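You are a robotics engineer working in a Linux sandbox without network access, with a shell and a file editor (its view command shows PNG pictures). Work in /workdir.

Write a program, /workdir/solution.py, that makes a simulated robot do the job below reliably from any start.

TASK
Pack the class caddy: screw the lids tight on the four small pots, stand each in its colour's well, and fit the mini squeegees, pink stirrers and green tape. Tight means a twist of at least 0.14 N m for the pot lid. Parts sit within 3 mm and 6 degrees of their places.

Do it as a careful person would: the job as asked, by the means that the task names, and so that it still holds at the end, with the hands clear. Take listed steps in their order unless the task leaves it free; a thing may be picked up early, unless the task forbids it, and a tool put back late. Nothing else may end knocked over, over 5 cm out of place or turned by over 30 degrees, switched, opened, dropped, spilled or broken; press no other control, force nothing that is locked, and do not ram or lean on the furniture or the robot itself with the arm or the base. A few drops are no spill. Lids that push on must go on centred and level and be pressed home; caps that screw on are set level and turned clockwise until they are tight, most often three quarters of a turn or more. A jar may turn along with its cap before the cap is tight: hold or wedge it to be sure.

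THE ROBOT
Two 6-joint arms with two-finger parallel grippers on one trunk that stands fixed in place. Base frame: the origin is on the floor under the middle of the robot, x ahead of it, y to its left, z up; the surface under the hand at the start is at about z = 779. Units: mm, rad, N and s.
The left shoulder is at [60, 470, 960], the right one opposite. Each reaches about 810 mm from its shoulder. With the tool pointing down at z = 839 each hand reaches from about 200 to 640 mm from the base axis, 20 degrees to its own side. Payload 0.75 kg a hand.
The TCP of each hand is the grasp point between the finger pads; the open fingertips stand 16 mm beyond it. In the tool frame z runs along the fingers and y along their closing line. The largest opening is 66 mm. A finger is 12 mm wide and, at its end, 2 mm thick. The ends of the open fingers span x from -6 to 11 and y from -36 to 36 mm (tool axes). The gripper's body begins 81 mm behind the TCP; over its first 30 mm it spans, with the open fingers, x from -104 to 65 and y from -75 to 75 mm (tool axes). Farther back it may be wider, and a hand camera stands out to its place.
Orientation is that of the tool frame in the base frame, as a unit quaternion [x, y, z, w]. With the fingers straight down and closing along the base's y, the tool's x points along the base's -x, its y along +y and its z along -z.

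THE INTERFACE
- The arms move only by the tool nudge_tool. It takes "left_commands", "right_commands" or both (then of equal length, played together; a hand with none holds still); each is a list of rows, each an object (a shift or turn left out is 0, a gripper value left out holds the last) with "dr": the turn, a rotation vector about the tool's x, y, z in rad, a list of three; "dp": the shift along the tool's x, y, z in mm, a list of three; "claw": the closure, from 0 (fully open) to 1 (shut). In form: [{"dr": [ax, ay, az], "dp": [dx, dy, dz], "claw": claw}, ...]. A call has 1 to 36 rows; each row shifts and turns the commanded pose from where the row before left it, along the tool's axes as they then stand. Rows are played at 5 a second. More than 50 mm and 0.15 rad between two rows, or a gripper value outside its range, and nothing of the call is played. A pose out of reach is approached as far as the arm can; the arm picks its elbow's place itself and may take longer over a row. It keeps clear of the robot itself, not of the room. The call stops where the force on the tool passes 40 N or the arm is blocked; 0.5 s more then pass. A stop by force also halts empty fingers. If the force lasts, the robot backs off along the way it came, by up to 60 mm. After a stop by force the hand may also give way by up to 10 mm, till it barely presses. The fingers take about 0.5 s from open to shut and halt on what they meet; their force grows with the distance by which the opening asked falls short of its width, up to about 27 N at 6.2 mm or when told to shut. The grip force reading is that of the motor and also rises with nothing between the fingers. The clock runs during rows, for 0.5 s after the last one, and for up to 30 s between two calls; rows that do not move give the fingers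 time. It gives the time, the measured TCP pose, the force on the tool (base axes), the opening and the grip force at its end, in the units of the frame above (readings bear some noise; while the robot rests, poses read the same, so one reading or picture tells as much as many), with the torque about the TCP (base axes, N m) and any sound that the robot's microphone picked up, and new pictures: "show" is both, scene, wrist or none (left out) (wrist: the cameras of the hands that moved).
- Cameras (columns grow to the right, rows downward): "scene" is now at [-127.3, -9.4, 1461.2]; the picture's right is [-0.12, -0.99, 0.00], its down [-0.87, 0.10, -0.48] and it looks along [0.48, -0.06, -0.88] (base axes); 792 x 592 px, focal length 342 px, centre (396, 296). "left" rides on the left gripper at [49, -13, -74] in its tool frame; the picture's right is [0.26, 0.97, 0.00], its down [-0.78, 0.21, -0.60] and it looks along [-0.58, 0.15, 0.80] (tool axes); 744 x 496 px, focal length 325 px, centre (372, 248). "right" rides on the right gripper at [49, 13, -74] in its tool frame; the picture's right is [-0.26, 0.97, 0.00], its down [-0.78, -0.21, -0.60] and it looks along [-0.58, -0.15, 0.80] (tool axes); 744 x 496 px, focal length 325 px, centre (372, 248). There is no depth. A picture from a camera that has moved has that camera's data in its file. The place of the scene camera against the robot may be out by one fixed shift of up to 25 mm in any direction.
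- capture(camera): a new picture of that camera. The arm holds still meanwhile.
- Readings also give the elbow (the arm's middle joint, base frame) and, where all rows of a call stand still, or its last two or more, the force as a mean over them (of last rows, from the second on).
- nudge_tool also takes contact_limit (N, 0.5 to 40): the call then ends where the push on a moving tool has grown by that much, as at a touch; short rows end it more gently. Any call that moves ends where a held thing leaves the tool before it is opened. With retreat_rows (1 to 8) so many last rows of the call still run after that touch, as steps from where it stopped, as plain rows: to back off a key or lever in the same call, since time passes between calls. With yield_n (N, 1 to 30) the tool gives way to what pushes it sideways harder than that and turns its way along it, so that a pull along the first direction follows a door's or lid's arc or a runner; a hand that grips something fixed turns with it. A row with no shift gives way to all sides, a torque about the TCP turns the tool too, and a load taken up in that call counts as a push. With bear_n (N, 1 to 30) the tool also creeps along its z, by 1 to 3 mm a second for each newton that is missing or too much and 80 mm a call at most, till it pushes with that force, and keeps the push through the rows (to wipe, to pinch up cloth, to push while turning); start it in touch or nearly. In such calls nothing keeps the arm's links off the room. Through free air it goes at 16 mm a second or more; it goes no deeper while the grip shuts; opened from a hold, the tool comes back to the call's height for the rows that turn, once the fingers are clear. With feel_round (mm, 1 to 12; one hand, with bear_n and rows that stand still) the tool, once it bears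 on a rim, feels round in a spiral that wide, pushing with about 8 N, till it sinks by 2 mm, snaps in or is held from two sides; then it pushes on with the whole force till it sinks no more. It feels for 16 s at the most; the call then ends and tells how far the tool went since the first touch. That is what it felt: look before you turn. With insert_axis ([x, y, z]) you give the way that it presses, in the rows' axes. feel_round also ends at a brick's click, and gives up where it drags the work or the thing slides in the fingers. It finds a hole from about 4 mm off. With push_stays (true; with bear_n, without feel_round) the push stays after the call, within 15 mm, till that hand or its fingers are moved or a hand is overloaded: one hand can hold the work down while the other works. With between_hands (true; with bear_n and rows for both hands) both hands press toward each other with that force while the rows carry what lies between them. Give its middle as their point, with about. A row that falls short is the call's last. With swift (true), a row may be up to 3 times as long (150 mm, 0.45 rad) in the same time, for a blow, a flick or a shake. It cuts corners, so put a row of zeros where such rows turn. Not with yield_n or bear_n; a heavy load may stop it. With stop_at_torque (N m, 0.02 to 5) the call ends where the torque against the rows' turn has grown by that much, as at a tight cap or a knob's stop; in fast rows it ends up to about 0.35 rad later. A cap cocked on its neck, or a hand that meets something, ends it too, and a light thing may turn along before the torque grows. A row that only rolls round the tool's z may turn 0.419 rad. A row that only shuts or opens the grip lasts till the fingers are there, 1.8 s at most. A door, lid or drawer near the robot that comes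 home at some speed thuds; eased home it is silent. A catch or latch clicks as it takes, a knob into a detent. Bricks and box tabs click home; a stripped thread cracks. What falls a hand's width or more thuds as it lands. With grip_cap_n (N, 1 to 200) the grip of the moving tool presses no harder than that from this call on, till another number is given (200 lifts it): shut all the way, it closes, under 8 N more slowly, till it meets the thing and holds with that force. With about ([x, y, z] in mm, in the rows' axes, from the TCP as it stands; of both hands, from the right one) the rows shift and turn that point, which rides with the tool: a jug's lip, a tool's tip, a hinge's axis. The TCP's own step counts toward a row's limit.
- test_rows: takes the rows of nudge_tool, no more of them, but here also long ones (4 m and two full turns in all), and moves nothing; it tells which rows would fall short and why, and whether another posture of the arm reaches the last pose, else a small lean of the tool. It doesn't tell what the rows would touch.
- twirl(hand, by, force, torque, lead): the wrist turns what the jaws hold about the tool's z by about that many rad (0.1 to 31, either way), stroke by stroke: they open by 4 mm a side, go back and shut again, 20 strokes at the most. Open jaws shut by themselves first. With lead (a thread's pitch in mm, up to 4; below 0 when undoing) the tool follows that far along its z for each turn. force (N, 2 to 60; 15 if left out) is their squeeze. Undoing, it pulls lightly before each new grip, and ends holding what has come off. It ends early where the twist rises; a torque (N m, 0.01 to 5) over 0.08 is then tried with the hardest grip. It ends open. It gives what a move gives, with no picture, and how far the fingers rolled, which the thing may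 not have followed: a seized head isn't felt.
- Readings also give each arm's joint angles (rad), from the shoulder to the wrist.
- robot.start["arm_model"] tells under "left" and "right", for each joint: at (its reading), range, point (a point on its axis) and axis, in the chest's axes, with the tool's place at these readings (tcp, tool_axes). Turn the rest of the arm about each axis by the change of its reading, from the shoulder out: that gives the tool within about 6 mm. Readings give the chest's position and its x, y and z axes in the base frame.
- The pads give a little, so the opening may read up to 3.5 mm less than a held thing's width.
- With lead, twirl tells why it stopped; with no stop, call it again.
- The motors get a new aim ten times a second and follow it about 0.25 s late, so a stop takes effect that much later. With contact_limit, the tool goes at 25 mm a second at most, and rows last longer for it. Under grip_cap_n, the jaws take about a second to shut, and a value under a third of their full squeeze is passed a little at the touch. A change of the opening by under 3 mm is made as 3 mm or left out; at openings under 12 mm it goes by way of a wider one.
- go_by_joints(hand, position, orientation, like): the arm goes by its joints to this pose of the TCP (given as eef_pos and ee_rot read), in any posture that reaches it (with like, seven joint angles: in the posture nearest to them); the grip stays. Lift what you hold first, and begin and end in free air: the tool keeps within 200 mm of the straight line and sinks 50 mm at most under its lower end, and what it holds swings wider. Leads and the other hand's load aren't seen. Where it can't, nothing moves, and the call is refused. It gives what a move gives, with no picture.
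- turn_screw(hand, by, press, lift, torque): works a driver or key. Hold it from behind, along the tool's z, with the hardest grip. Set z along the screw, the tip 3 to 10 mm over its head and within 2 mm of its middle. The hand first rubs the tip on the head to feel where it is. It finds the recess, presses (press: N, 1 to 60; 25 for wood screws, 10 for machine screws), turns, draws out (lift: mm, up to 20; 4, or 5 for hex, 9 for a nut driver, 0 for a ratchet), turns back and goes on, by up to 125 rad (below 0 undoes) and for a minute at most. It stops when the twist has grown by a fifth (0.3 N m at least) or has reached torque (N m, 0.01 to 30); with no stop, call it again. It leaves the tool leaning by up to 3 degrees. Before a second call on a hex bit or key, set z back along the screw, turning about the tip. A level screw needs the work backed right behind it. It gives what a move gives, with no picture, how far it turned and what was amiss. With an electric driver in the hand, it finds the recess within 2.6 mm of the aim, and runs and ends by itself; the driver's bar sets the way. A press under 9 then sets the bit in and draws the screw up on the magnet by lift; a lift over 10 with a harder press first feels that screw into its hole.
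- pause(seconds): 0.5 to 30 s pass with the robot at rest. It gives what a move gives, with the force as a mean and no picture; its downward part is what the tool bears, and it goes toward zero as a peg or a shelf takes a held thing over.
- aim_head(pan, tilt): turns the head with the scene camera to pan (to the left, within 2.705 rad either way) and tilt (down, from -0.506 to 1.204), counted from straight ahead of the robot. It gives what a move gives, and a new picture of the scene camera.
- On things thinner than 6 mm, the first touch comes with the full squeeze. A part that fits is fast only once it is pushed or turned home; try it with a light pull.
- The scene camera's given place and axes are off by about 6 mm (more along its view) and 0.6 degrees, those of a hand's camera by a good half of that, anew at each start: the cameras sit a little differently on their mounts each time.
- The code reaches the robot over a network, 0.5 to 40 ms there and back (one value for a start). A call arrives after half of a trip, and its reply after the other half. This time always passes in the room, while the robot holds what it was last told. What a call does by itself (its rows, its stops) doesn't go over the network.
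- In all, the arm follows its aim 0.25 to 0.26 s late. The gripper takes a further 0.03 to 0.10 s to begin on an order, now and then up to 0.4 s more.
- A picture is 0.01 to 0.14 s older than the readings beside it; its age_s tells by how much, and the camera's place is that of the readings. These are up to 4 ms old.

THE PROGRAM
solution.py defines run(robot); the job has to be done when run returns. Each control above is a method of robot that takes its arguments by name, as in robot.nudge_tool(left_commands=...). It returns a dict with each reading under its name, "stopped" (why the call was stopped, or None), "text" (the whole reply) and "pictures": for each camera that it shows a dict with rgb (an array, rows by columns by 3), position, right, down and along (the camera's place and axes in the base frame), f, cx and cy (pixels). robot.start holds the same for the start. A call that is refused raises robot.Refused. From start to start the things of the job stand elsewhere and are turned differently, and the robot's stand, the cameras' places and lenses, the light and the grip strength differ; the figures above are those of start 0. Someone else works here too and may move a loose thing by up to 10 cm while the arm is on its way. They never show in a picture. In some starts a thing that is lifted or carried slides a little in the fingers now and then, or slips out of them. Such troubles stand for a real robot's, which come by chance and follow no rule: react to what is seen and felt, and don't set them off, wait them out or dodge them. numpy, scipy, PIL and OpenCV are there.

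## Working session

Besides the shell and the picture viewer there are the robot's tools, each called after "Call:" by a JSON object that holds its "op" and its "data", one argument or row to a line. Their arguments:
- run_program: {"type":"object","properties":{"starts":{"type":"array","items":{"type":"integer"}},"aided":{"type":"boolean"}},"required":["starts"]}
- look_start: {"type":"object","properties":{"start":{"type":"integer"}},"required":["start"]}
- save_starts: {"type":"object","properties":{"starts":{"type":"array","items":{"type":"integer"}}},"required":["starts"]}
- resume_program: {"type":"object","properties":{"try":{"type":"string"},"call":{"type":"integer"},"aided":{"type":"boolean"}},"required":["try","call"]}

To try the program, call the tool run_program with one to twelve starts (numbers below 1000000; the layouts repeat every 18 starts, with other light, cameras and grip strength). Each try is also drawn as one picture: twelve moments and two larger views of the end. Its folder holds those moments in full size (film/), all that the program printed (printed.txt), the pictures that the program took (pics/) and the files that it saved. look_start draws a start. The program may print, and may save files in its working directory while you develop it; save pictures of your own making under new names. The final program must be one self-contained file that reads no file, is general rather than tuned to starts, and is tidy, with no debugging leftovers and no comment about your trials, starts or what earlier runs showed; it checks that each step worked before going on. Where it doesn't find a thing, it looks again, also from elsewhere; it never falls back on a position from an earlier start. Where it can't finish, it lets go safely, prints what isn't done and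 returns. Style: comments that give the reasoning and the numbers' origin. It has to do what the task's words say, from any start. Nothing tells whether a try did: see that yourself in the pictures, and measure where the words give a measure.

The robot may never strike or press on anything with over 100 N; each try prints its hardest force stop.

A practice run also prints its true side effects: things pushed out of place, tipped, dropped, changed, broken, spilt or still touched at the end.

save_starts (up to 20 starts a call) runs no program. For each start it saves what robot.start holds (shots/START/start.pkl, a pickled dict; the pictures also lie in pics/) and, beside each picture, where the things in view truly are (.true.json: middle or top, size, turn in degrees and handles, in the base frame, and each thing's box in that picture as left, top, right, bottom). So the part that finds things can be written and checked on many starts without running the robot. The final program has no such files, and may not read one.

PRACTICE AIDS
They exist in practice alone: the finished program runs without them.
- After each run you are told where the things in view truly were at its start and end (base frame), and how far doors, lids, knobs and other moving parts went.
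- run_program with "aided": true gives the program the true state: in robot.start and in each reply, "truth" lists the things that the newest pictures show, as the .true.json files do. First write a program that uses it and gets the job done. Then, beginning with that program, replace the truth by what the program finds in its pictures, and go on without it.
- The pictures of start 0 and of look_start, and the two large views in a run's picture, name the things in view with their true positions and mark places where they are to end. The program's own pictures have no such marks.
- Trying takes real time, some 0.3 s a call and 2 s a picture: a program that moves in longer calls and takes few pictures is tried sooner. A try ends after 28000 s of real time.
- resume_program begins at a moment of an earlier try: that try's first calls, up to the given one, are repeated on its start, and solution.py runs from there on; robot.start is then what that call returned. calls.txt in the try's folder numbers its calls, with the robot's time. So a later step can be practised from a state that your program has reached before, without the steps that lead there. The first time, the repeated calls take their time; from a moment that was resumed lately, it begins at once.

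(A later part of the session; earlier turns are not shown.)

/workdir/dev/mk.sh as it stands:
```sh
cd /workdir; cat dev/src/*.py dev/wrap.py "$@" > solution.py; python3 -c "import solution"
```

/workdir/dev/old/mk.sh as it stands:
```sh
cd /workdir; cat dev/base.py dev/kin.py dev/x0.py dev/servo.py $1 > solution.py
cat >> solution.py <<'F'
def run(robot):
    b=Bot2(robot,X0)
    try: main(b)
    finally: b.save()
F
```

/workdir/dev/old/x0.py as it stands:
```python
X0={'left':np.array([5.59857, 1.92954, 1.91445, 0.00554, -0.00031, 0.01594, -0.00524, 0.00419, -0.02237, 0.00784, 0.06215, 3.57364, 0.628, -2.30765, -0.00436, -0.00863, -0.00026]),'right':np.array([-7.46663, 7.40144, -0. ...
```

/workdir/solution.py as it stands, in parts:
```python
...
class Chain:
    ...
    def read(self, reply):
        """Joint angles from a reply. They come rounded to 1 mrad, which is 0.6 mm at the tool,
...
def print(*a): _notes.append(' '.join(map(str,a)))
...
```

```bash
cd /workdir; cat dev/src/i_survey.py dev/src/j_plan.py dev/src/k_hands.py
```

```text
# ---------------------------------------------------------------------------------------------
# Surveying the table
# ---------------------------------------------------------------------------------------------

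class Survey:
    """Keeps the world's picture of the table up to date, to within a few mm."""

    HEAD_AIMS = [(0.0, 0.95), (0.3, 0.85), (-0.3, 0.85)]  # pan and tilt
    CADDY_SPREAD = [20, 20, 15, 0.012, 0.012, 0.05]  # the head camera's error, as the task gives it

    def __init__(self, robot, world):
        self.robot, self.world = robot, world
        self.head_aim, self.head_error = self.HEAD_AIMS[0], np.eye(4)

    def head_view(self):
        for arm in self.world.arms:
            self.world.park(arm)
        picture = self.robot.aim_head(pan=self.head_aim[0], tilt=self.head_aim[1])["pictures"]["scene"]
        return View(picture, self.head_error @ camera_reading(picture))

    def begin(self):
        """Find the caddy, calibrate the arms on it, and bring the head camera into line with them."""
        self.head_error = np.eye(4)
        for self.head_aim in self.HEAD_AIMS:
            view = self.head_view()
            fit = fit_caddy(view, find_caddy(view), self.CADDY_SPREAD, spans=(3, 2, 2, 2))
            if fit.support > 0.6:
                break
        else:
            raise Setback("the caddy is not in sight")
        middle = view.at_height(view.project(np.zeros((1, 3)), fit.pose), CADDY_TOP)[0]
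        self.world.set_caddy(shift(*middle) @ turn(Z, yaw_of(fit.pose)))
        Calibration(self.world).run()
        fit = fit_caddy(self.head_view(), fit.pose, self.CADDY_SPREAD, spans=(3, 2, 2, 2))
        if fit.support < 0.6:
            raise Setback("the caddy was moved during the calibration")
        self.head_error = self.world.caddy @ inverse(fit.pose)

    def update(self):
        """Look over the table with the head. What it misses, the hands look for from above."""
        world, view = self.world, self.head_view()
        self.check_caddy(view)
        for thing in world.things:
            if thing.slot is not None and thing.pose is None and world.block is not None:
                thing.pose = world.block @ thing.slot
        loose = [thing for thing in world.things if thing.seat is None and thing.grasp is None]
        lost = [thing for thing in loose if not self.still_there(view, thing)]
        racked = [thing for thing in loose if thing.slot is not None]
        if racked and all(thing in lost for thing in racked) and self.find_block(view, racked):
            lost = [thing for thing in lost if thing not in racked]
        if any(lid in lost for lid in world.lids):  # it may be on one of these
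            lost += [pot for pot in loose if pot.shape is OPEN_POT]
        for thing in lost:
            if thing.pose is not None:
                thing.lose(thing.pose)
        for view in itertools.chain([view], self.hand_views()):
            for thing in world.things:
                if thing.pose is None and self.locate(view, thing) and (thing.tumbled or thing.false_leads):
                    self.confirm(thing)
            if all(thing.pose is not None for thing in world.things):
                break
        if world.area is None:
            world.survey_area()

    def hand_views(self):
        """Views of where things were lost, and then all round the caddy."""
        world = self.world
        looks = [(thing.last_pose, world.arms) for thing in world.things if thing.pose is None and thing.last_pose is not None]
        looks += [(shift(x, y * np.sign(arm.shoulder[Y])) @ world.caddy, [arm])
                  for arm in world.arms for x, y in ((-130, 40), (-110, 230), (70, 210))]
        for place, arms in looks:
            with suppress(Setback):
                yield world.look_down_on(origin(flat(place, TABLE)), arms, (260, 340))

    def confirm(self, thing):
        """From afar, a thing that may lie anyhow is easily misread."""
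        with suppress(Setback):
            view = self.world.look_down_on(origin(thing.pose), self.world.arms, (170, 240))
            self.locate(view, thing)
            sight(self.world, view, thing)

    def check_caddy(self, view):
        world, spread = self.world, [20, 20, 0.5, 0.003, 0.003, 0.1]
        fit = fit_caddy(view.without(world.standing(), 1), world.caddy, spread, spans=(2, 2, 2))
        if fit.support < 0.6:
            poses = world.caddy @ combine(grid((-120, 120), (-120, 120), 4), turn(Z, np.linspace(-0.3, 0.3, 13)))
            moved = fit_caddy(view, best_caddy_pose(view, poses), spread, spans=(3, 2, 2, 2))
            fit = max(fit, moved, key=lambda each: each.count)
        if np.abs(carry(fit.pose, MARKS) - carry(world.caddy, MARKS)).max() > 4:
            world.set_caddy(fit.pose)

    def still_there(self, view, thing):
        if thing.pose is None:
            return False
        poses = grid((-20, 20), (-20, 20), 4) @ thing.pose
        scores, near = match(view, thing.clearest(), poses, thing.floor()), apart(poses, thing.pose) < 9
        return scores[near].max() > max(TRACE, 0.7 * scores.max())

    def find_block(self, view, racked):
        """The block is wood on wood, so it is found by the parts that stand in it."""
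        top, first = TABLE + BLOCK_SIZE[Z], racked[0]
        places = TABLE_GRID @ shift(z=top + first.slot[Z, 3])
        places = places[sample(view.likeness(first.kind), view.project(np.zeros((1, 3)), places))[:, 0] > 0.3]
        poses = combine(places, spins(72)) @ inverse(first.slot)
        for thing in racked:
            poses = poses[worth_matching(view, thing, poses @ thing.slot)] if len(poses) else poses
        if not len(poses):
            return False
        scores = np.mean([match(view, thing, poses @ thing.slot, top + 1.5) for thing in racked], 0)
        if self.world.block is not None:  # one or two parts say little about its turn
            scores -= 0.1 * np.abs(yaw_of(inverse(self.world.block) @ poses))
        if scores.max() < FOUND:
            return False
        self.world.set_block(poses[np.argmax(scores)])
        return True

    def whereabouts(self, thing):
        """Where and how a thing may be: pairs of the thing in such a state, and its poses in that."""
        world, near = self.world, grid((-6, 6), (-6, 6), 3)

        def state(shape=thing.shape, slot=None, seat=None):
            guess = copy.copy(thing)
            guess.reshape(shape)
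            guess.slot, guess.seat = slot, seat
            return guess

        shape = thing.shape
        spots, attitudes = TABLE_GRID, [shape.upright] if shape.is_round else list(spins(24) @ shape.lying)
        if thing.tumbled:
            spots = world.on_top(spots)
            attitudes += list(spins(12) @ shape.lying) if thing.kind == "pot" else []
            for seat in thing.seats if shape is not OPEN_POT else []:
                if not any(other.seat is seat for other in world.standing(but=[thing])):
                    yield state(seat=seat), near @ world.caddy @ seat
            if thing.first_slot is not None:
                yield state(slot=thing.first_slot), near @ world.block @ thing.first_slot
        for attitude in attitudes:
            yield state(), spots @ attitude
        # A lid that slips may land on a pot, and one that has not taken hold may come off.
        if shape is OPEN_POT and world.lost_lids():
            yield state(SHUT_POT), spots @ SHUT_POT.upright
        if shape is SHUT_POT and not thing.tight:
            yield state(OPEN_POT), spots @ OPEN_POT.upright

    def locate(self, view, thing):
        """Search the whole table for a thing. Just how it stands is left to a close look."""
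        world, finds = self.world, []
        if thing.slot is not None and world.block is None:
            return self.find_block(view, [part for part in world.things if part.slot is not None])
        unclaimed = view.without((other for other in world.standing(but=[thing]) if other.tones[-1] == thing.tones[-1]), 1)
        near = world.caddy if thing.last_pose is None else thing.last_pose
        for guess, poses in self.whereabouts(thing):
            poses = poses[worth_matching(view, guess, poses) & unclaimed.shows(view.project(np.zeros((1, 3)), poses))[:, 0]]
            matches = match(view, guess.clearest(), poses, guess.floor()) - 0.1 * (guess.shape is not thing.shape)
            # Of equal matches the nearer is the likelier, and one that has misled before the less likely.
            scores = matches - apart(poses, near) / 4000 - 0.15 * sum(apart(poses, lead) < 20 for lead in thing.false_leads)
            in_holder = guess.slot is not None or guess.seat is not None
            for best in np.argsort(-scores):
                if matches[best] > FOUND and (in_holder or world.room(thing, poses[best]) > -8):
                    finds.append((scores[best], guess, poses[best]))
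                    break
        if not finds:
            return False
        _, guess, pose = max(finds, key=lambda find: find[0])
        if thing.shape is OPEN_POT and guess.shape is SHUT_POT:
            world.put_lid_on(thing, world.lost_lids()[0])
        elif guess.shape is not thing.shape:
            world.take_lid_off(thing).tumbled = True
        thing.pose, thing.slot, thing.seat = pose, guess.slot, guess.seat
        return True


# ---------------------------------------------------------------------------------------------
# Planning grips
# ---------------------------------------------------------------------------------------------
# Many a thing is out of reach of the arm that can get to its place, or can be gripped there only
# in another way than where it stands. It is then put down on the way and gripped anew.

PAD = shift(0.5, 0, 9)  # where a thing is held: 7 mm from the fingertips, in the middle of the pads
UPRIGHT = frame(np.zeros(3), [[0, 1, 0], [1, 0, 0], [0, 0, -1]])  # a thing hanging straight in the fingers
# A thing is gripped from its top side, and one that lies may also be gripped from its foot's side.
GRASPS, LYING_GRASPS = (PAD @ turn(Y, np.radians(7.5 * np.arange(-n, n + 1))) @ UPRIGHT for n in (9, 18))
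TIP_GAP = 1.5  # the fingertips keep this far off the surface
LOOK_BACK, LIFT = 48.0, 34.0  # room needed back along the fingers, for a look, and straight up
RELEASE = 7.0  # the fingers open by only this much to let go, so as not to push the neighbours
RELAY_COST = 8.0  # costs count roughly as so many per cent of risk
TIP_BALLS = hand_balls(40)[hand_balls(40)[:, Z] > 8]


def lean_of(grasp):
    """How far a held thing's foot points from the fingers' line toward the camera's side."""
    return np.arctan2(-grasp[..., X, Z], -grasp[..., Z, Z])


def any_grip(arm, grasp):
    return 0.0


def opening_for(thing):
    """Wide, unless the thing may be hemmed in."""
    return min(thing.shape.width + (RELEASE if thing.seat is not None else 10 if thing.tumbled else 20), OPEN)


def clear_of(tool, level):
    """The tool pose(s), raised where the fingertips would touch a surface."""
    lowest = np.min(carry(tool, TIP_BALLS[:, :3])[..., Z] - TIP_BALLS[:, 3], -1)
    return shift(z=np.maximum(level + TIP_GAP - lowest, 0)) @ tool


def shortfall(value, enough):
    """A cost that rises from 0, where there is enough of something, to 6 where there is none."""
    return np.where(value > 0, 6 * np.square(np.maximum(1 - value / enough, 0)), np.inf)


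def strain(arm, tools):
    """The cost of a posture near the joints' limits, the worst over the first axis."""
    q = arm.solve(tools)
    margins = np.minimum(q - JOINT_MIN, JOINT_MAX - q)
    cost = shortfall(margins - SPARE, 0.25).sum(-1).max(0) + np.square(q[0, ..., SWIVEL] / 1.5)
    return np.where(np.abs(q - q[0]).max((0, -1)) < 0.9, cost, np.inf)  # no flip of the wrist


def awkwardness(arm, tools, fair_tilt=0.8):
    """The cost of gripping or letting go at these poses, for the tool's tilt and the arm's strain."""
    tilts = np.pi - tilt_of(tools)
    costs = np.where(tilts < 1.2, np.square(tilts / fair_tilt), np.inf)
    costs[tilts < 1.2] += strain(arm, comings_and_goings(tools[tilts < 1.2])[:3])
    return costs


def crowding(arm, tools, width, boxes, level=TABLE):
    """The cost of coming close to things, the worst over the first axis. The body is farther
    from the camera's sight than the fingers are, so it gets more room."""
    boxes = [box for box in boxes if box.distance(origin(tools)).min() < 240]
    fingers = gaps(tools, hand_balls(width)[len(BODY_BALLS):], boxes).min(0)
    body = gaps(tools, BODY_BALLS, boxes).min(0)
    barred = np.fmin.reduce(gaps(arm.believed(arm.solve(tools)), hand_balls(width), [BARRED]))
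    enough = np.array([TIP_GAP if box.top <= level + 0.1 else 9 for box in boxes])  # the tips work just over level
    return (shortfall(fingers, enough) + shortfall(body - 2, 14)).sum(-1) + shortfall(barred[..., 0], 6)


def comings_and_goings(tool):
    return np.stack([tool, tool @ shift(z=-LOOK_BACK), shift(z=LIFT) @ tool, tool @ shift(z=-LOOK_BACK / 2)])


def best_grip(world, tools, width, boxes, extra=lambda arm: 0.0):
    """Of many tool poses at the caddy the easiest for either arm: its cost, the arm and the pose."""
    grips = []
    for arm in world.arms:
        costs = awkwardness(arm, tools) + extra(arm)
        open_ = costs < np.inf
        if open_.any():
            costs[open_] += crowding(arm, comings_and_goings(tools[open_]), width, boxes, CADDY_TOP)
        grips.append((costs.min(), arm, tools.reshape(-1, 4, 4)[costs.argmin()]))
    return min(grips, key=lambda grip: grip[0])


def free_places(world, thing):
    """Where a thing can be put down, with a cost for standing close to others."""
    shape = thing.shape
    spots = grid((180, 720), (-450, 450), 25 if shape.is_round else 35)
    places = spots @ shape.upright if shape.is_round else combine(spots, spins(12) @ shape.lying)
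    places = places[world.over_table(carry(places, shape.points[::len(shape.points) // 16]))]
    for lead in [lead for other in world.things for lead in other.false_leads]:  # something may be there after all
        places = places[apart(places, lead) > 60]
    costs = shortfall(world.room(thing, places) - 6, 50)
    return places[costs < np.inf], costs[costs < np.inf]


class Leg:
    """The first leg of the best way to take a thing to a goal: which arm, and its tool's poses
    at the start and at the end. level is the surface at the goal, and preference(arm, grasp) an
    extra cost of arriving there like that. With rest, a held thing has to be put down first."""

    START, GOAL = 0, 1

    def __init__(self, world, thing, goal, level, preference, rest=False):
        hands = list(itertools.product(world.arms, GRASPS if tilt_of(thing.pose) < 1 else LYING_GRASPS))
        held = [(arm, thing.grasp) for arm in world.arms if arm.load is thing]
        hands += held
        relays, tolls = free_places(world, thing)
        if held and not thing.shape.is_round:  # held too straight to be laid flat, it is let go at a slant
            slanted = relays @ turn(X, -0.55)
            relays = np.concatenate([relays, shift(z=TABLE - thing.shape.foot(slanted)) @ slanted])
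            tolls = np.r_[tolls, tolls + 4 * RELAY_COST]
        places = np.concatenate([[thing.pose, goal], relays])
        tolls = np.r_[np.inf, 0, tolls + RELAY_COST]
        levels = np.r_[max(TABLE, thing.shape.foot(thing.pose)), level, np.full(len(relays), TABLE)]

        # Axes of tools and costs: place, hand, turn of the thing about its own axis.
        tools = np.stack([clear_of(places[:, None] @ thing.shape.alike @ inverse(grasp), levels[:, None])
                          for _, grasp in hands], 1)
        fair_tilt = 0.3 if thing.shape is OPEN_POT else 0.8
        costs = np.stack([awkwardness(arm, tools[:, i], fair_tilt) for i, (arm, _) in enumerate(hands)], 1)
        costs[self.GOAL] += [[preference(*hand)] for hand in hands]
        if held:
            costs[self.START], costs[self.START, -1] = np.inf, 0
            costs[self.GOAL, -1] += np.inf if rest else 0

        # Crowding is slow to reckon, so it is added only at places that a best route calls at.
        checked, boxes = {self.START} if held else set(), world.obstacles(but=[thing])
        while True:
            route, hand = self.best_route(costs.min(-1), tolls, thing)
            if checked.issuperset(route):
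                break
            for place, arm in itertools.product(set(route) - checked, world.arms):
                open_ = (costs[place] < np.inf) & [[each is arm] for each, _ in hands]
                width = thing.shape.width + RELEASE if place == self.GOAL else opening_for(thing)
                if open_.any():
                    costs[place][open_] += crowding(arm, comings_and_goings(tools[place][open_]), width, boxes, levels[place])
            checked.update(route)

        self.arm, self.is_last = hands[hand][0], route[1] == self.GOAL
        q = self.arm.q
        ends = []
        for place in route[len(held):2]:  # of equally good turns, the one that the arm is nearest to
            postures = np.nan_to_num(self.arm.solve(tools[place, hand]))
            spin = np.argmin(costs[place, hand] + 0.3 * np.abs(postures - q).max(-1))
            q = postures[spin]
            ends.append((tools[place, hand, spin], places[place] @ thing.shape.alike[spin]))
        (self.pick, _), (self.place, self.pose) = ends[0], ends[-1]

    def best_route(self, costs, tolls, thing):
        to_go = np.where(np.arange(len(costs)) == self.GOAL, 0, np.inf)
        for _ in range(4):
            arriving = costs + (tolls + to_go)[:, None]
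            leaving = costs + arriving.min(0)
            to_go = leaving.min(1)
            to_go[self.GOAL] = 0
        if to_go[self.START] == np.inf:
            raise Setback(f"no grip takes the {thing.name} to its place")
        route = [self.START]
        while route[-1] != self.GOAL:
            route.append(np.argmin(arriving[:, np.argmin(leaving[route[-1]])]))
        self.cost = to_go[self.START]
        return route, np.argmin(leaving[self.START])


# ---------------------------------------------------------------------------------------------
# Handling things
# ---------------------------------------------------------------------------------------------

SPREAD_HELD = [0.4, 0.7, 2.5, 0.1, 0.012, 0.012]  # the pads leave a thing three ways to slide


class Hands:
    def __init__(self, world):
        self.world = world

    def check_hold(self, arm):
        if not arm.holds(arm.load.shape):
            raise Setback(f"the {arm.load.name} is not in the {arm.side} hand")

    def sight_load(self, view, arm, floor=0.0):
        """Measure how the thing sits in the fingers, since it may have slid."""
        thing, seen = arm.load, arm.load.clearest()
        self.check_hold(arm)
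        guess = arm.pose @ thing.grasp
        # A long thing's sides fit at any lean, and only its foot tells, so several leans are tried.
        fit = max((fit_thing(view, seen, guess, SPREAD_HELD, guess @ turn(X, lean), floor)
                   for lean in (0, -0.08, 0.08, -0.16, 0.16)), key=lambda each: each.count)
        if fit.support < 0.75:
            slides = turn(Y, np.pi / 2) @ grid((-12, 12), (-12, 12), 2) @ turn(Y, -np.pi / 2)
            tries = guess @ combine(slides, turn(X, np.linspace(-0.6, 0.6, 25)))
            slid = best_fit(view, seen, tries, SPREAD_HELD, floor)
            fit = slid if slid and slid.support > (0.75 if fit.support > GOOD_FIT else GOOD_FIT) else fit
        if fit.support > GOOD_FIT:
            if seen is not thing:  # the rest of it is now known well enough to find its edges
                fit = fit_thing(view, thing, fit.pose, SPREAD_HELD, floor=floor, spans=(3, 2, 2))
            thing.grasp = inverse(arm.pose) @ fit.pose
        view.hide(thing.shape.points, arm.pose @ thing.grasp)

    def seize(self, arm, thing, tool):
        """Grip a thing. False if it stands otherwise than the plan has it."""
        world, planned = self.world, thing.pose
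        world.park(world.other(arm))
        arm.grip(opening_for(thing))
        world.travel(arm, arm.solve(tool @ shift(z=-LOOK_BACK)))
        view = hand_view(arm)
        if thing.seat is not None:
            sight_caddy(view, world, thing.seat)
        sight(world, view, thing)
        change = step_between(planned, thing.pose)
        if length(change[:3]) > 8 or length(change[3:]) > 0.15:
            return False
        tool = thing.pose @ inverse(planned) @ tool
        tool = clear_of(tool, max(TABLE, thing.shape.foot(thing.pose)) - 0.01)
        if np.ptp(carry(thing.pose, thing.shape.points)[:, Z]) < 5:  # so flat that the tips must touch down
            tool = shift(z=-TIP_GAP - 1) @ tool
        if not reached(arm.solve(comings_and_goings(tool))).all():
            return False
        arm.slide(tool @ shift(z=-18))
        arm.settle(tool, 1.5)
        if step_between(arm.pose, tool)[Z] > 3.5:
            raise Setback(f"the fingers met something on their way to the {thing.name}")
        arm.grip(thing.shape.width - 5 if thing is world.tape else 0)  # the tape's card core may give
        if not arm.holds(thing.shape):
            raise Setback(f"the {arm.side} hand missed the {thing.name}")
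        grasp = inverse(arm.pose) @ thing.pose  # which the pads have then squared up
        thing.grasp = shift(grasp[X, 3], 0, grasp[Z, 3]) @ turn(Y, lean_of(grasp)) @ UPRIGHT
        arm.load, thing.slot, thing.seat = thing, None, None
        thing.false_leads, thing.tumbled = [], False
        return True

    def pick(self, arm, thing, tool):
        if self.seize(arm, thing, tool):
            arm.slide(shift(z=LIFT if self.world.in_holder(thing, thing.pose) else 15) @ arm.pose)
            self.check_hold(arm)

    def let_go(self, arm):
        thing = arm.load
        arm.relax()
        thing.pose = arm.pose @ thing.grasp
        arm.grip(thing.shape.width + RELEASE)
        arm.load = thing.grasp = None
        arm.slide(arm.pose @ shift(z=-LOOK_BACK))

    def put_down(self, arm, pose):
        thing, world = arm.load, self.world
        world.travel(arm, arm.solve(shift(z=20) @ pose @ inverse(thing.grasp)))
        self.sight_load(hand_view(arm), arm)
        tool = clear_of(pose @ inverse(thing.grasp), TABLE)
        arm.slide(shift(z=5) @ tool)
        arm.settle(shift(z=-1) @ tool, (4, 4, 2))
        self.let_go(arm)
        thing.pose = shift(*(origin(thing.pose) - origin(pose))[:2]) @ pose

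    def set_aside(self, arm):
        """Put what a hand holds down, at a free place from which it can get to the table's middle."""
        thing = arm.load
        places, tolls = free_places(self.world, thing)
        tolls += apart(places, shift(*WORK_AREA[:3])) / 30
        self.put_down(arm, Leg(self.world, thing, places[np.argmin(tolls)], TABLE, any_grip, rest=True).pose)

    def hold_nothing_but(self, thing):
        for arm in self.world.arms:
            if arm.load not in (None, thing):
                self.set_aside(arm)

    def back_off(self, arm):
        """After a setback, get a hand clear of what it was working on."""
        arm.play([{}])  # for a fresh reading of the fingers
        thing = arm.load
        if thing is not None and arm.holds(thing.shape):
            with suppress(Setback):  # a hand that is far out in free air has no room to, and no need
                arm.slide(shift(z=LIFT) @ arm.pose)
        # What is still in a slot would jam there and drag the holder along, so it is let go.
        if thing is not None and (not arm.holds(thing.shape) or self.world.in_holder(thing, arm.pose @ thing.grasp)):
            thing.lose(arm.pose)
            arm.load = None
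        if arm.load is None and not is_parked(arm):
            arm.relax()
            arm.grip(arm.width + RELEASE)
            with suppress(Setback):
                arm.slide(arm.pose @ shift(z=-LOOK_BACK))
        arm.agree_on_aim()

    def easiest(self, things, goal, level, preference):
        """Of things that are alike, the one that is easiest to take to the goal."""
        costs, trouble = {}, Setback(f"no {things[0].name} is in sight")
        for thing in things:
            if thing.grasp is not None:
                return thing
            if thing.pose is not None:
                try:
                    costs[thing] = Leg(self.world, thing, goal, level, preference).cost
                except Setback as setback:  # hemmed in for now
                    trouble = setback
        if not costs:
            raise trouble
        return min(costs, key=costs.get)

    def bring(self, thing, goal, level, preference):
        """Get a thing into a hand that can take it to the goal. Gives the last leg of its way."""
        self.hold_nothing_but(thing)
        for _ in range(12):
            leg = Leg(self.world, thing, goal, level, preference)
            if thing.grasp is None:
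                self.pick(leg.arm, thing, leg.pick)
            elif leg.is_last:
                return leg
            else:
                self.put_down(leg.arm, leg.pose)
        raise Setback(f"the {thing.name} would not sit right in a hand")
```

```bash
cd /workdir; cat dev/src/l_pack.py dev/src/m_lids.py; 
```

```text
# ---------------------------------------------------------------------------------------------
# Fitting things into the caddy
# ---------------------------------------------------------------------------------------------

def foot_in_sight(shape, arm, grasp):
    """A thin part whose foot leans away from the camera is hidden by its own head, and one that
    leans too far the other way points out of the picture."""
    lean = lean_of(grasp)
    hidden, beyond = (-0.8 < lean) & (lean < -0.2), (shape.grip_height + 8) * np.sin(lean) > 43
    return (25.0 * hidden + 14.0 * (beyond | (lean <= -0.8))) * (not shape.is_round)


def grips_at(pose, turns):
    return clear_of((pose @ turns)[:, None] @ inverse(GRASPS), CADDY_TOP)


class Puller:
    """The back row of a caddy that stands far off is hard or impossible to reach over the pots.
    It is then first drawn nearer, by the wall between its middle wells."""

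    PULL = 36.0  # leaves a margin to the 5 cm by which a thing may end out of place
    WALL = shift(*np.mean(list(WELLS.values()), 0))

    def __init__(self, world):
        self.world, self.done = world, False

    def with_caddy(self, pose):
        world = copy.copy(self.world)
        world.caddy = pose
        return world

    def hardest_seat(self, caddy):
        """The cost of the hardest place to fill, were the caddy to stand there."""
        world, costs = self.world, []
        boxes = FURNITURE + self.with_caddy(caddy).holders()
        boxes += [box for pot in world.pots for box in SHUT_POT.boxes(caddy @ pot.seats[0])]
        for thing in world.squeegees[0], world.stirrers[0], world.tape:
            shape = thing.shape
            for seat in thing.seats:
                costs.append(best_grip(world, grips_at(caddy @ seat, shape.alike), shape.width + RELEASE, boxes,
                                       partial(foot_in_sight, shape, grasp=GRASPS))[0])
                boxes += shape.boxes(caddy @ seat)
        say('  seats',np.array(costs))
        return max(costs)

    def run(self):
        world = self.world
        pulls = shift(y=-np.arange(0, self.PULL + 1, 4))
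        room = self.with_caddy(None).room(Thing("caddy", CADDY), world.caddy @ pulls)
        pull = pulls[np.flatnonzero(room > min(room[0] - 1, 8))[-1]]
        self.done = self.hardest_seat(world.caddy) <= self.hardest_seat(world.caddy @ pull) + RELAY_COST
        if self.done:
            return
        cost, arm, tool = best_grip(world, grips_at(world.caddy @ self.WALL, spins(2)), 30, world.obstacles())
        if cost == np.inf:
            raise Setback("no grip gets at the caddy")
        tool = inverse(world.caddy) @ shift(z=-TIP_GAP - 10) @ tool  # the tips go 10 mm into the wells
        arm.grip(30)
        world.travel(arm, arm.solve(shift(z=LIFT) @ world.caddy @ tool @ shift(z=-LOOK_BACK / 2)))
        if not sight_caddy(hand_view(arm), world, self.WALL):
            raise Setback("the caddy is not where it was seen")
        arm.slide(shift(z=20) @ world.caddy @ tool)
        arm.settle(world.caddy @ tool, 2.5)
        arm.grip(0)
        if 9 < arm.width < 26:  # the wall is 13 mm thick at its thinnest
            self.done = True  # whatever comes of it, a second pull could take it too far
            hold = inverse(world.caddy) @ arm.pose
            arm.settle(world.caddy @ pull @ hold, 3)
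            arm.relax()
            world.set_caddy(arm.pose @ inverse(hold))
        arm.grip(30)
        arm.slide(shift(z=LIFT) @ arm.pose)
        if not self.done:
            raise Setback("the fingers missed the caddy")


def check_seat(world, view, thing, from_above=False):
    """The slots let a thin part lean by up to 8 degrees, more than the task's 6. A stirrer can
    also turn by as much, which shows only from above."""
    thing.packed, seat = False, world.caddy @ thing.seat
    turned = yaw_of(inverse(seat) @ sight(world, view, thing))
    miss = step_between(seat, thing.pose)
    if thing.shape.is_round:
        thing.packed = length(miss[:3]) < 3
    else:
        angle = max(length(miss[3:]), abs(turned) if from_above and thing.shape is STIRRER else 0)
        thing.packed = abs(miss[Z]) < 3 and angle < 0.08  # this leaves room for the reading's error
    say('  seat',thing.name,np.r_[miss[:5],turned],thing.packed)


class Fitting:
    """Takes a thing to its seat: by eye as far as that goes, and then by feel.
    Heights are those of the thing's foot over the mouth of its hole, or the top of its peg."""

    # A hole has about 0.75 mm of play, and the arm lands as far astray by chance, so it may take a
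    # few pecks. They spread along y, the camera's line of sight, where the picture tells least.
    PECKS = (0, 0, -1.2, 1.2, 0, -2.2, 2.2, -1.2, 1.2, 0)

    def __init__(self, hands, things, seat):
        self.hands, self.world, self.seat = hands, hands.world, seat
        self.thing = next((thing for thing in things if thing.seat is seat), None)
        self.inside = self.thing is not None
        pose = self.take_in_place() if self.inside else self.fetch([thing for thing in things if thing.seat is None])
        self.depth = PEG_HEIGHT if self.thing is self.world.tape else HOLE_DEPTH
        self.foot = shift(z=-self.thing.shape.grip_height)
        self.mouth = inverse(self.world.caddy) @ pose @ self.foot @ shift(z=self.depth)
        # The hand looks from a height at which the hole shows: a thing that hangs straight hides it from low down.
        self.vantage = [0.0, 0.0, np.interp(abs(lean_of(self.thing.grasp)), (0.1, 0.4), (26, 14))]

    def fetch(self, things):
        """Take hold of one of these. Gives its pose in the seat, turned as the arm likes it."""
        goal = self.world.caddy @ self.seat, CADDY_TOP, partial(foot_in_sight, things[0].shape)
        self.thing = self.hands.easiest(things, *goal)
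        leg = self.hands.bring(self.thing, *goal)
        self.arm = leg.arm
        return leg.pose

    def take_in_place(self):
        """What is in its seat but askew is set right there. Pulled out, it could jam and lift the caddy."""
        world, thing = self.world, self.thing

        def cost_askew(arm):  # the grip has to suit the thing upright; as it stands, bare reach will do
            reaches = reached(arm.solve(comings_and_goings(askew @ tools))).all(0)
            return np.where(reaches, np.minimum(awkwardness(arm, askew @ tools), 20), np.inf)

        self.hands.hold_nothing_but(None)
        for _ in range(3):
            seat = world.caddy @ self.seat
            tools, askew = grips_at(seat, thing.shape.alike), thing.pose @ inverse(seat)
            cost, self.arm, tool = best_grip(world, tools, opening_for(thing), world.obstacles(but=[thing]), cost_askew)
            if cost < np.inf and self.hands.seize(self.arm, thing, askew @ tool):
                poses = world.caddy @ self.seat @ thing.shape.alike
                return poses[np.argmin(np.abs(yaw_of(inverse(poses) @ self.arm.pose @ thing.grasp)))]
        raise Setback(f"no grip gets at the {thing.name}")

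    def tool_at(self, x, y, height):
        return self.world.caddy @ self.mouth @ shift(x, y, height) @ inverse(self.thing.grasp @ self.foot)

    def foot_place(self):
        return origin(inverse(self.world.caddy @ self.mouth) @ self.arm.pose @ self.thing.grasp @ self.foot)

    def best_vantage(self, view):
        """Where the hand has to stand for its camera to get the seat into the picture."""
        world, arm = self.world, self.arm
        places = np.array(list(itertools.product((0, -18, 18), range(-45, 46, 15), (14, 26, 40))))
        tools, halfway = self.tool_at(*places.T), self.tool_at(*(places + [0, 0, 5]).T / 2)
        free = gaps(np.stack([tools, halfway]), world.balls(arm), world.obstacles()).min((0, -1)) > 3
        shows = view.shows(view.project(MARKS, arm.pose @ inverse(tools) @ world.caddy))
        scores = np.minimum(shows @ nearness(self.seat), 30) - length(places) / 10  # 30: two slots' worth
        return places[np.argmax(np.where(free & reached(arm.solve(tools)), scores, -np.inf))]

    def aim(self):
        for _ in range(2):
            self.world.travel(self.arm, self.arm.solve(self.tool_at(*self.vantage)))
            view = hand_view(self.arm)
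            self.hands.sight_load(view, self.arm)
            if sight_caddy(view, self.world, self.seat):
                return
            self.vantage = self.best_vantage(view)
            say('  vantage',self.vantage)
        raise Setback("the caddy is not where it was seen")

    def goes_in(self, y):
        """One peck. On the rim, the 5 mm that the arm lacks make a push of some 8 N, which may swing
        the thing round in the fingers; hence each peck has a look of its own."""
        if self.inside:  # it only has to come off the bottom, so that its foot can get to the middle
            self.inside = False
            self.arm.slide(self.tool_at(0, y, 4 - self.depth))
            self.t+=['inside',self.foot_place()]
            return True
        self.aim()
        self.arm.slide(self.tool_at(0, y, 5))
        self.arm.slide(self.tool_at(0, y, -5.5))
        self.t.append(self.foot_place())
        return self.foot_place()[Z] < -3

    def goes_home(self, y):
        """The thing may give way in the fingers rather than go into the hole, so the picture decides."""
        grasp = self.thing.grasp
        for _ in range(2):
            self.arm.slide(self.tool_at(0, y, -self.depth - 2))
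            self.hands.sight_load(hand_view(self.arm), self.arm, CADDY_TOP + 1.5)
            self.t+=['home', self.foot_place()]
            if self.foot_place()[Z] < -self.depth + 2.5:
                # With its foot hidden, only how far it has slid is seen better than before.
                self.thing.grasp = grasp @ shift(z=step_between(grasp, self.thing.grasp)[Z])
                return True
            if self.foot_place()[Z] > -3 or length(self.foot_place()[:2]) > 4:
                break
        return False

    def run(self):
        arm, thing = self.arm, self.thing
        self.t=[]
        for y in self.PECKS:
            if self.goes_in(y) and self.goes_home(y / 2):
                break
            arm.slide(shift(z=8 - self.foot_place()[Z]) @ arm.pose)
        else:
            say(' ',*self.t,'lean %.2f'%lean_of(thing.grasp))
            self.hands.set_aside(arm)  # for a fresh grip
            raise Setback(f"the {thing.name} would not go into its place")
        say(' ',*self.t,'lean %.2f'%lean_of(thing.grasp))
        if not thing.shape.is_round:  # it stays as upright as it is let go
            arm.settle(self.tool_at(0, y / 2, -self.depth - 0.5), (1.2, 1, 4))
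        say('  release',self.foot_place())
        thing.seat = self.seat
        self.hands.let_go(arm)
        thing.pose = self.world.caddy @ self.seat
        view = hand_view(arm)
        sight_caddy(view, self.world, self.seat)  # it may have been nudged
        check_seat(self.world, view, thing)
        if not thing.packed:
            raise Setback(f"the {thing.name} does not sit right")


# ---------------------------------------------------------------------------------------------
# Screwing the lids on
# ---------------------------------------------------------------------------------------------

LID_SET, LID_SEATED = 37.0, 33.0  # height of the lid's middle: set on the neck, and screwed down
LID_GRIP = 11.0  # from the TCP to the middle of a lid, when the fingertips just stay off the pot
STROKE = (-2.85, 2.85)  # of the wrist's roll; rising is clockwise, seen from above
PRESS = 7.0  # N, keeps the lid in its thread
TWIST = 0.28  # N m; twice what the task asks, as the reading of it is rough
FIRM_TWIST = 0.19  # still safely tight, if it is read several times running


def bearing(arm, poses):
    return np.arctan2(*(origin(poses) - arm.shoulder).T[[Y, X]])


def wound_back(arm, places, grasp):
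    """The tool, straight down and with its wrist rolled back, that holds a round thing at a place."""
    grasp = shift(*origin(grasp)) @ UPRIGHT
    places = shift(*origin(places).T) @ turn(Z, bearing(arm, places) + np.pi / 2)
    roll = np.nan_to_num(arm.solve(places @ inverse(grasp))[..., ROLL])
    return places @ turn(Z, roll - STROKE[0]) @ inverse(grasp)


def is_level(grasp):
    return abs(lean_of(grasp)) < 0.1


def slack_of(grasp):
    """How much deeper a lid should be gripped, if that matters. Held by its top edge it slips,
    and fingers that reach past it would twist the pot too."""
    slack = grasp[Z, 3] - LID_GRIP
    return slack if abs(slack) > 3 else 0.0


def level_grip_by(twister):
    return lambda arm, grasp: 0.0 if arm is twister and is_level(grasp) else np.inf


def over(pot, height):
    return pot.pose @ shift(z=height - pot.shape.grip_height)


class Lidder:
    """One hand sets the lid and runs it down. On the table the pot begins to turn along before
    the lid is tight, so it is then lifted by the lid and the other hand holds it for the rest."""

    def __init__(self, hands):
        self.hands, self.world = hands, hands.world

    def twisting_cost(self, arm, pot, places):
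        """The cost of turning a lid all the way round, with the fingers straight down."""
        tools = shift(*origin(places)[:, :2].T, TABLE + LID_SEATED + LID_GRIP) @ turn(Z, bearing(arm, places)) @ DOWN
        costs = strain(arm, np.stack([tools, shift(z=LOOK_BACK) @ tools]))
        boxes = self.world.obstacles(but=[pot])
        for i in np.flatnonzero(costs < np.inf):
            costs[i] += crowding(arm, (tools[i] @ spins(16))[:, None], 56, boxes)[0]
        return costs

    def prepare(self, pot):
        """See that the pot stands where an arm can twist its lid, and give that arm."""
        world, hands = self.world, self.hands
        for _ in range(3):
            costs = [self.twisting_cost(arm, pot, pot.pose[None])[0] for arm in world.arms]
            if min(costs) < RELAY_COST / 2 and tilt_of(pot.pose) < 0.3:
                return world.arms[np.argmin(costs)]
            hands.hold_nothing_but(pot)
            places, tolls = free_places(world, pot)
            tolls += apart(places, pot.pose) / 100
            tolls += np.min([self.twisting_cost(arm, pot, places) for arm in world.arms], 0)
            leg = hands.bring(pot, places[np.argmin(tolls)], TABLE, any_grip)
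            hands.put_down(leg.arm, leg.pose)
        raise Setback(f"there is no room to turn a lid on the {pot.name}")

    def set_lid(self, arm, pot):
        """A lid that comes down within about 1.5 mm of the middle takes hold on the neck. Farther
        off it sits cocked and 2 to 5 mm higher, and gets another peck."""
        world, hands = self.world, self.hands

        def tool_at(height):
            # A hand that bears down skids outward, so it is aimed 1 mm toward its shoulder.
            inward = shift(*unit(arm.shoulder[:2] - origin(pot.pose)[:2]))
            return inward @ wound_back(arm, over(pot, height), lid.grasp)

        def hanging(tools):
            return tools @ lid.grasp @ shift(z=pot.shape.grip_height - LID_SET)

        lid = hands.easiest(world.lids, over(pot, LID_SET), TABLE, level_grip_by(arm))
        pecked = touched = False
        for _ in range(12):
            if not pecked:
                hands.bring(lid, over(pot, LID_SET), TABLE, level_grip_by(arm))
            # From straight above the lid would hide the pot, so the hand stands back from it.
            aboves = shift(z=np.arange(0, 80, 10)) @ tool_at(LID_SET + 18)
            asides = aboves @ shift(x=-42)
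            free = np.minimum(gaps(asides, world.balls(arm), world.obstacles()).min(-1), world.room(pot, hanging(asides)))
            above, aside = aboves[np.argmax(free > 8)], asides[np.argmax(free > 8)]
            if pecked:
                arm.slide(above)
                arm.slide(aside)
            else:
                world.travel(arm, arm.solve(aside))
            view, planned = hand_view(arm), pot.pose
            hands.sight_load(view, arm)
            # The height is known to 2 mm at best. The proof that the lid has taken is that the pot comes along.
            hangs, *stands = match(view, pot, np.concatenate([[hanging(arm.pose)], grid((-8, 8), (-8, 8), 2) @ planned]))
            if touched: say('  hangs?',hangs.round(2),max(stands).round(2))
            if touched and max(stands) < max(hangs, FOUND + 0.05):
                arm.slide(above)
                arm.slide(tool_at(LID_SET - 1))
                return lid
            sight(world, view, pot)
            if apart(planned, pot.pose) > 15 or tilt_of(pot.pose) > 0.3:
                raise Setback(f"the {pot.name} has been moved")
            pecked, touched = is_level(lid.grasp), False
            if pecked:
                world.travel(arm, arm.solve(tool_at(LID_SET + 16)))
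                arm.slide(tool_at(LID_SET + 9))
                arm.slide(tool_at(LID_SET - 3))
                say('  set',origin(inverse(over(pot,LID_SET))@arm.pose@lid.grasp),'grasp',origin(lid.grasp),'%.2f'%lean_of(lid.grasp))
                height = (arm.pose @ lid.grasp - over(pot, LID_SET))[Z, 3]
                touched = height > -1
                if touched and height < 2.5:
                    return lid
        raise Setback(f"the lid would not go onto the {pot.name}")

    @staticmethod
    def roll(arm, angle, press=0.0):
        """Roll the wrist alone, while the other joints keep their place and press along the tool."""
        torques = arm.jacobian(arm.q)[Z] * press / 1000
        aim = arm.q + arm.lead(arm.q, np.tanh(2 * torques)) + torques / STIFFNESS
        arm.send([aim, np.r_[aim[:ROLL], angle]])

    def wind_back(self, arm):
        """Let go of the lid, roll back for another stroke and grip it again."""
        arm.relax()
        arm.grip(56)
        self.roll(arm, STROKE[0])
        if slack := slack_of(arm.load.grasp):
            arm.slide(arm.pose @ shift(z=slack))
            arm.load.grasp = shift(z=-slack) @ arm.load.grasp
        arm.grip(0)
        self.hands.check_hold(arm)

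    def run_down(self, arm):
        """Two strokes make 1.8 turns, and a lid is seated after about 1.2. The pot may be lifted
        by it once it has gone half of the way down."""
        before = arm.pose[Z, 3]
        for stroke in range(4):
            self.roll(arm, STROKE[1], PRESS)
            sunk = before - arm.pose[Z, 3]
            say('  sank %.1f'%sunk)
            self.wind_back(arm)
            if stroke > 0 and sunk > (LID_SET - LID_SEATED) / 2:
                break

    def meeting(self, arm, pot):
        """The nearest and lowest place where the other hand can grip the pot from the side:
        the pot's place, and that hand's pose as seen from there."""
        world, holder = self.world, self.world.other(arm)
        heights = TABLE + SHUT_POT.grip_height + np.arange(70, 200, 20)
        places = combine(grid((250, 600), (-250, 250), 50), shift(z=heights))
        places = places[world.over_table(carry(places, circle(25, 0, 8)))]  # in case it slips
        twists = wound_back(arm, places, pot.grasp)
        costs = strain(arm, twists[None] @ turn(Z, -STROKE[0]))
        costs += apart(places, arm.pose) / 150 + (origin(places)[:, Z] - TABLE) / 40
        # The holder's fingers lie level, its camera below, its pads well under the lid's fingertips.
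        headings = turn(Z, bearing(holder, places)[:, None] + np.linspace(-1.2, 1.2, 9))
        holds = shift(z=9 - SHUT_POT.grip_height) @ headings @ turn(Y, np.pi / 2) @ shift(z=-4)
        ways = places[:, None] @ holds @ shift(z=np.array([0, -35, -70]))[:, None, None]
        costs = costs[:, None] + strain(holder, ways)
        for place, heading in zip(*np.unravel_index(np.argsort(costs, None), costs.shape)):
            if costs[place, heading] == np.inf:
                break
            way, twister = ways[:, place, heading], world.arm_boxes(arm, arm.solve(twists[place]))
            if (gaps(way, hand_balls(OPEN), world.obstacles()).min() > 15 and gaps(way, BODY_BALLS, twister).min() > 15
                    and gaps(twists[place] @ spins(8), world.balls(arm), world.obstacles()).min() > 15
                    and world.free_way(holder, holder.solve(way[-1]), world.obstacles() + twister) is not None):
                return places[place], holds[place, heading]
        raise Setback("the hands have no room to meet")

    def twist_by(self, arm, angle):
        """Roll on, and give the wrist's torque: the mean of its reading and of what its lag says."""
        if arm.q[ROLL] + angle > STROKE[1]:
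            self.wind_back(arm)
        self.roll(arm, arm.q[ROLL] + angle)
        reading = -np.dot(arm.reply[arm.side + "_ft_torque"], arm.pose[:3, Z])
        return (reading + (arm.aim_q[ROLL] - arm.q[ROLL]) * STIFFNESS[ROLL]) / 2

    def twist_tight(self, arm, pot, friction):
        if slack_of(pot.grasp):
            self.wind_back(arm)
        twists = [0.1]  # about what the table has held against
        # A weak grip may slip a little short of TWIST, and the lid would then walk out of the fingers.
        while twists[-1] < TWIST and min(twists[-4:]) < FIRM_TWIST:
            if len(twists) > 80:
                raise Setback(f"the lid of the {pot.name} does not get tight")
            # At the thread's end the twist rises by 3 N m for each rad, so only a loose lid gets long steps.
            twists.append(self.twist_by(arm, 0.3 if twists[-1] < 0.07 else 0.12) - friction)
        say('  twists',np.array(twists[1:]),'friction %.2f'%friction)
        arm.relax()

    def tighten(self, arm, pot):
        world, holder = self.world, self.world.other(arm)
        place, hold = self.meeting(arm, pot)
        arm.slide(shift(z=15) @ arm.pose)
        world.travel(arm, arm.solve(wound_back(arm, place, pot.grasp)))
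        self.hands.sight_load(hand_view(arm), arm)
        arm.slide(wound_back(arm, place, pot.grasp))
        friction = np.mean([self.twist_by(arm, 0.1) for _ in range(3)])  # the wrist's own, as it turns freely
        hold = shift(*origin(arm.pose @ pot.grasp)) @ hold
        holder.grip(OPEN)
        world.travel(holder, holder.solve(hold @ shift(z=-70)))
        holder.slide(hold @ shift(z=-35))
        holder.settle(hold, 1.8)
        holder.grip(0)
        if not holder.holds(OPEN_POT):
            if holder.width < 5 and arm.holds(LID):  # there is nothing under the lid
                arm.load = world.take_lid_off(pot)
                arm.load.pose, arm.load.grasp = over(pot, LID_SET), pot.grasp
                pot.lose(pot.pose)
            raise Setback(f"the {holder.side} hand missed the {pot.name}")
        self.twist_tight(arm, pot, friction)
        pot.tight = True
        holder.grip(OPEN)
        holder.slide(holder.pose @ shift(z=-70))
        world.park(holder)

    def shut(self, pot):
        world, hands = self.world, self.hands
        if pot.pose is None:
            raise Setback(f"the {pot.name} is not in sight")
        arm = self.prepare(pot)
        if pot.shape is OPEN_POT:
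            lid = self.set_lid(arm, pot)
            world.put_lid_on(pot, lid)
            arm.load, pot.grasp = pot, lid.grasp
            self.run_down(arm)
        else:
            hands.bring(pot, pot.pose, TABLE, level_grip_by(arm))
        self.tighten(arm, pot)
        hands.put_down(arm, Leg(world, pot, world.caddy @ pot.seats[0], CADDY_TOP, any_grip, rest=True).pose)
```

```bash
cd /workdir; cat dev/src/n_job.py dev/wrap.py; ls runs | tail -5; df -h /workdir | tail -1
```

```text
# ---------------------------------------------------------------------------------------------
# The job
# ---------------------------------------------------------------------------------------------

class Job:
    TRIES, ROUNDS = 5, 2

    def __init__(self, robot):
        self.world = World([Arm(robot, side) for side in ("left", "right")])
        self.survey = Survey(robot, self.world)
        self.hands = Hands(self.world)
        self.puller, self.lidder = Puller(self.world), Lidder(self.hands)
        self.setbacks = (Setback, robot.Refused)
        self.inspected = False

    def open_steps(self):
        """The steps that are not done, in the task's order: their names, and what to call."""
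        world = self.world
        steps = [("bring the caddy within reach", self.puller.run)] * (not self.puller.done)
        steps += [(f"shut the {pot.name} for packing", partial(self.lidder.shut, pot)) for pot in world.pots if not pot.tight]
        for things in [[pot] for pot in world.pots if pot.tight] + [world.squeegees, world.stirrers, [world.tape]]:
            steps += [(f"fit a {things[0].name} at {origin(seat)[X]:+.0f} mm", partial(self.pack, things, seat))
                      for seat in things[0].seats if not any(thing.packed and thing.seat is seat for thing in things)]
        return steps + [("inspect the caddy", self.inspect)] * (not self.inspected)

    def pack(self, things, seat):
        self.inspected = False
        Fitting(self.hands, things, seat).run()

    def inspect(self):
        """Look at each half of the caddy from above, as fitting one thing may have jogged another."""
        world = self.world
        self.hands.hold_nothing_but(None)
        packed = [thing for thing in world.things if thing.packed]
        for side in -1, 1:
            middle = shift(side * CADDY_SIZE[X] / 4, 15)
            view = world.look_down_on(origin(world.caddy @ middle), world.arms, (200, 260))
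            if not sight_caddy(view, world, middle):
                raise Setback("the caddy is not where it was seen")
            for thing in packed:
                if thing.seat is not None and side * origin(thing.seat)[X] > 0:
                    check_seat(world, view, thing, from_above=True)
        if not all(thing.packed for thing in packed):
            raise Setback("not everything sits right")
        self.inspected = True

    def attempt(self, name, *actions):
        """Do some actions. After a setback the hands back off, the empty one first, as it may
        be holding what the other one carries."""
        try:
            for action in actions:
                action()
            return True
        except self.setbacks as setback:
            print(f"{name}: {setback}")
            say('SETBACK',[f.name for f in traceback.extract_tb(setback.__traceback__)][2:])
        for arm in sorted(self.world.arms, key=lambda arm: arm.load is not None):
            try:
                self.hands.back_off(arm)
            except self.setbacks as setback:
                print(f"backing off: {setback}")
        return False

    def work(self):
        failures = Counter()
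        for allowed in self.TRIES * np.arange(1, self.ROUNDS + 1):
            while steps := [step for step in self.open_steps() if failures[step[0]] < allowed]:
                name, action = steps[0]
                say(name)
                failures[name] += not self.attempt(name, self.survey.update, action)

    def clear_hands(self):
        self.hands.hold_nothing_but(None)
        for arm in self.world.arms:
            self.world.park(arm)

    def run(self):
        for arm in self.world.arms:
            arm.agree_on_aim()
        if any(self.attempt("find the caddy", self.survey.begin) for _ in range(self.TRIES)):
            self.work()
        any(self.attempt("clear the hands", self.clear_hands) for _ in range(self.TRIES))
        for name, _ in self.open_steps():
            print("Not done:", name)


def run(robot):
    Job(robot).run()


# ===== development only =====
import pickle, time as _time, traceback
np.set_printoptions(precision=2, suppress=True, linewidth=200)
import builtins
_notes=[]
def print(*a): _notes.append(' '.join(map(str,a)))
class Spy:
    def __init__(s,robot):
        s._r=robot; s.log=[]; s.start=robot.start; s.Refused=robot.Refused; s.world=None; s.notes=[]; s.last=robot.start
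        s._add('start',{},robot.start)
    def _add(s,name,args,r):
        d={k:v for k,v in r.items() if k not in('pictures','text')}
        d['pictures']={c:{**{k:v for k,v in p.items() if k!='rgb'},'jpg':cv2.imencode('.png',p['rgb'],[cv2.IMWRITE_PNG_COMPRESSION,1])[1]} for c,p in r.get('pictures',{}).items()}
        d['more']=[l for l in r.get('text','').split('\n') if not l.startswith(('left_','right_','chest','head pan','time:','left joints','right joints'))]
        d['name']=name; d['args']={k:(len(v) if k.endswith('commands') else v) for k,v in args.items()}
        w=s.world
        if w is not None:
            d['arms']={a.side:dict(q=a.q.copy(),aim_q=a.aim_q.copy(),errors=a.errors.copy(),width=a.width) for a in w.arms}
            d['world']=dict(caddy=w.caddy,block=w.block,things=[(t.kind,t.colour,t.shape is SHUT_POT,t.pose,t.grasp,t.seat) for t in w.things])
        d['stack']=[f.name for f in traceback.extract_stack()[:-2] if f.name not in('<module>','call')][-7:]
        s.log.append(d)
        if 'time' in r: s.last=r
        if r.get('stopped'): print('   !! call',len(s.log)-1,r['stopped'][:150])
        for l in d['more']:
            if 'thud' in l or 'crack' in l or 'sound' in l or 'click' in l: print('   !! call',len(s.log)-1,l[:150])
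    def __getattr__(s,name):
        def call(**k):
            r=getattr(s._r,name)(**k); s._add(name,k,r); return r
        return call
SPY=None
_winit=World.__init__
def _w(self,arms): _winit(self,arms); SPY.world=self
World.__init__=_w
def truth(name,r=None): return [t for t in (r or SPY.last).get('truth',[]) if name in t['name']]
def say(*a): print('[%d %.0f]'%(len(SPY.log)-1,SPY.last['time']),*a)
_run=globals().get('run')
def run(robot):
    global SPY
    SPY=Spy(robot); t=_time.process_time()
    try: (globals().get('main') or _run)(SPY)
    finally:
        pickle.dump(SPY.log,open('log.pkl','wb')); say('end; cpu %.0f'%(_time.process_time()-t),'pictures',sum(len(d['pictures']) for d in SPY.log))
        open('notes.txt','w').write('\n'.join(_notes)+'\n'); builtins.print('setbacks',sum('SETBACK' in n for n in _notes),'not done',sum('Not done' in n for n in _notes))
def fill_from_truth(w,T):
    P=lambda t,z:shift(t['centre'][0],t['centre'][1],z)@turn(Z,np.radians(t['yaw']))
    for kind,L in(('pot lid',w.lids),('squeegee',w.squeegees),('stirrer',w.stirrers),('tape',[w.tape])):
        for x,t in zip(L,[t for t in T if kind in t['name']]): x.pose=P(t,t['centre'][2]-t['size'][2]/2+x.shape.grip_height)
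    for x in w.pots:
        for t in T:
            if x.colour+' paste' in t['name']: x.pose=P(t,TABLE+17)
    for t in T:
        if 'block' in t['name']: w.block=P(t,808)
042_start2
042_start3
042_start6
042_start7
042_start8
/dev/vda        252G   15G   67G  19% /
```

```bash
cd /workdir; cat > dev/final.sh <<'EOF'
cd /workdir
cat dev/src/*.py | grep -vE '^\s*(if [a-z_.]+: )?say\(|^\s*self\.t(=|\+=|\.append)' > solution.py
python3 -c "import solution"
grep -nE 'say\(|self\.t\b|traceback' solution.py
wc -l solution.py
awk 'length>130{print FILENAME": "FNR": "length}' solution.py
EOF
sh dev/final.sh; python3 -m pyflakes solution.py 2>&1 | head; python3 - <<'EOF'
import ast,re,collections
src=open('/workdir/solution.py').read()
t=ast.parse(src)
names=collections.Counter(re.findall(r'[A-Za-z_][A-Za-z_0-9]*',re.sub(r'#.*','',src)))
defs=set()
for n in ast.walk(t):
    if isinstance(n,(ast.FunctionDef,ast.ClassDef)): defs.add(n.name)
    elif isinstance(n,ast.Name) and isinstance(n.ctx,ast.Store): defs.add(n.id)
    elif isinstance(n,ast.Attribute) and isinstance(n.ctx,ast.Store): defs.add(n.attr)
    elif isinstance(n,ast.alias): defs.add((n.asname or n.name).split('.')[0])
    elif isinstance(n,ast.arg): defs.add(n.arg)
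print([d for d in defs if names[d]<2])
# locals stored but never loaded
for f in ast.walk(t):
    if isinstance(f,ast.FunctionDef):
        st={n.id for n in ast.walk(f) if isinstance(n,ast.Name) and isinstance(n.ctx,ast.Store)}|{a.arg for a in f.args.args}
        ld={n.id for n in ast.walk(f) if isinstance(n,ast.Name) and isinstance(n.ctx,ast.Load)}
        u=st-ld-{'_','self'}
        if u: print(f.name,u)
EOF
awk '{print length}' solution.py | sort -n | tail -30 | tr '\n' ' '; grep -niE 'trial|start [0-9]|earlier run|\btry [0-9]' solution.py
```

```text
2187 solution.py
python3.13: No module named pyflakes
[]
any_grip {'grasp', 'arm'}
foot_in_sight {'arm'}
115 115 115 115 116 117 117 117 117 117 118 118 118 118 119 119 120 120 121 122 122 122 123 124 124 126 126 126 127 127 
```

```bash
cd /workdir; cp -r dev/src dev/old/src_043; cp solution.py dev/old/final_043.py; sh dev/mk.sh
```

```text
(no output)
```

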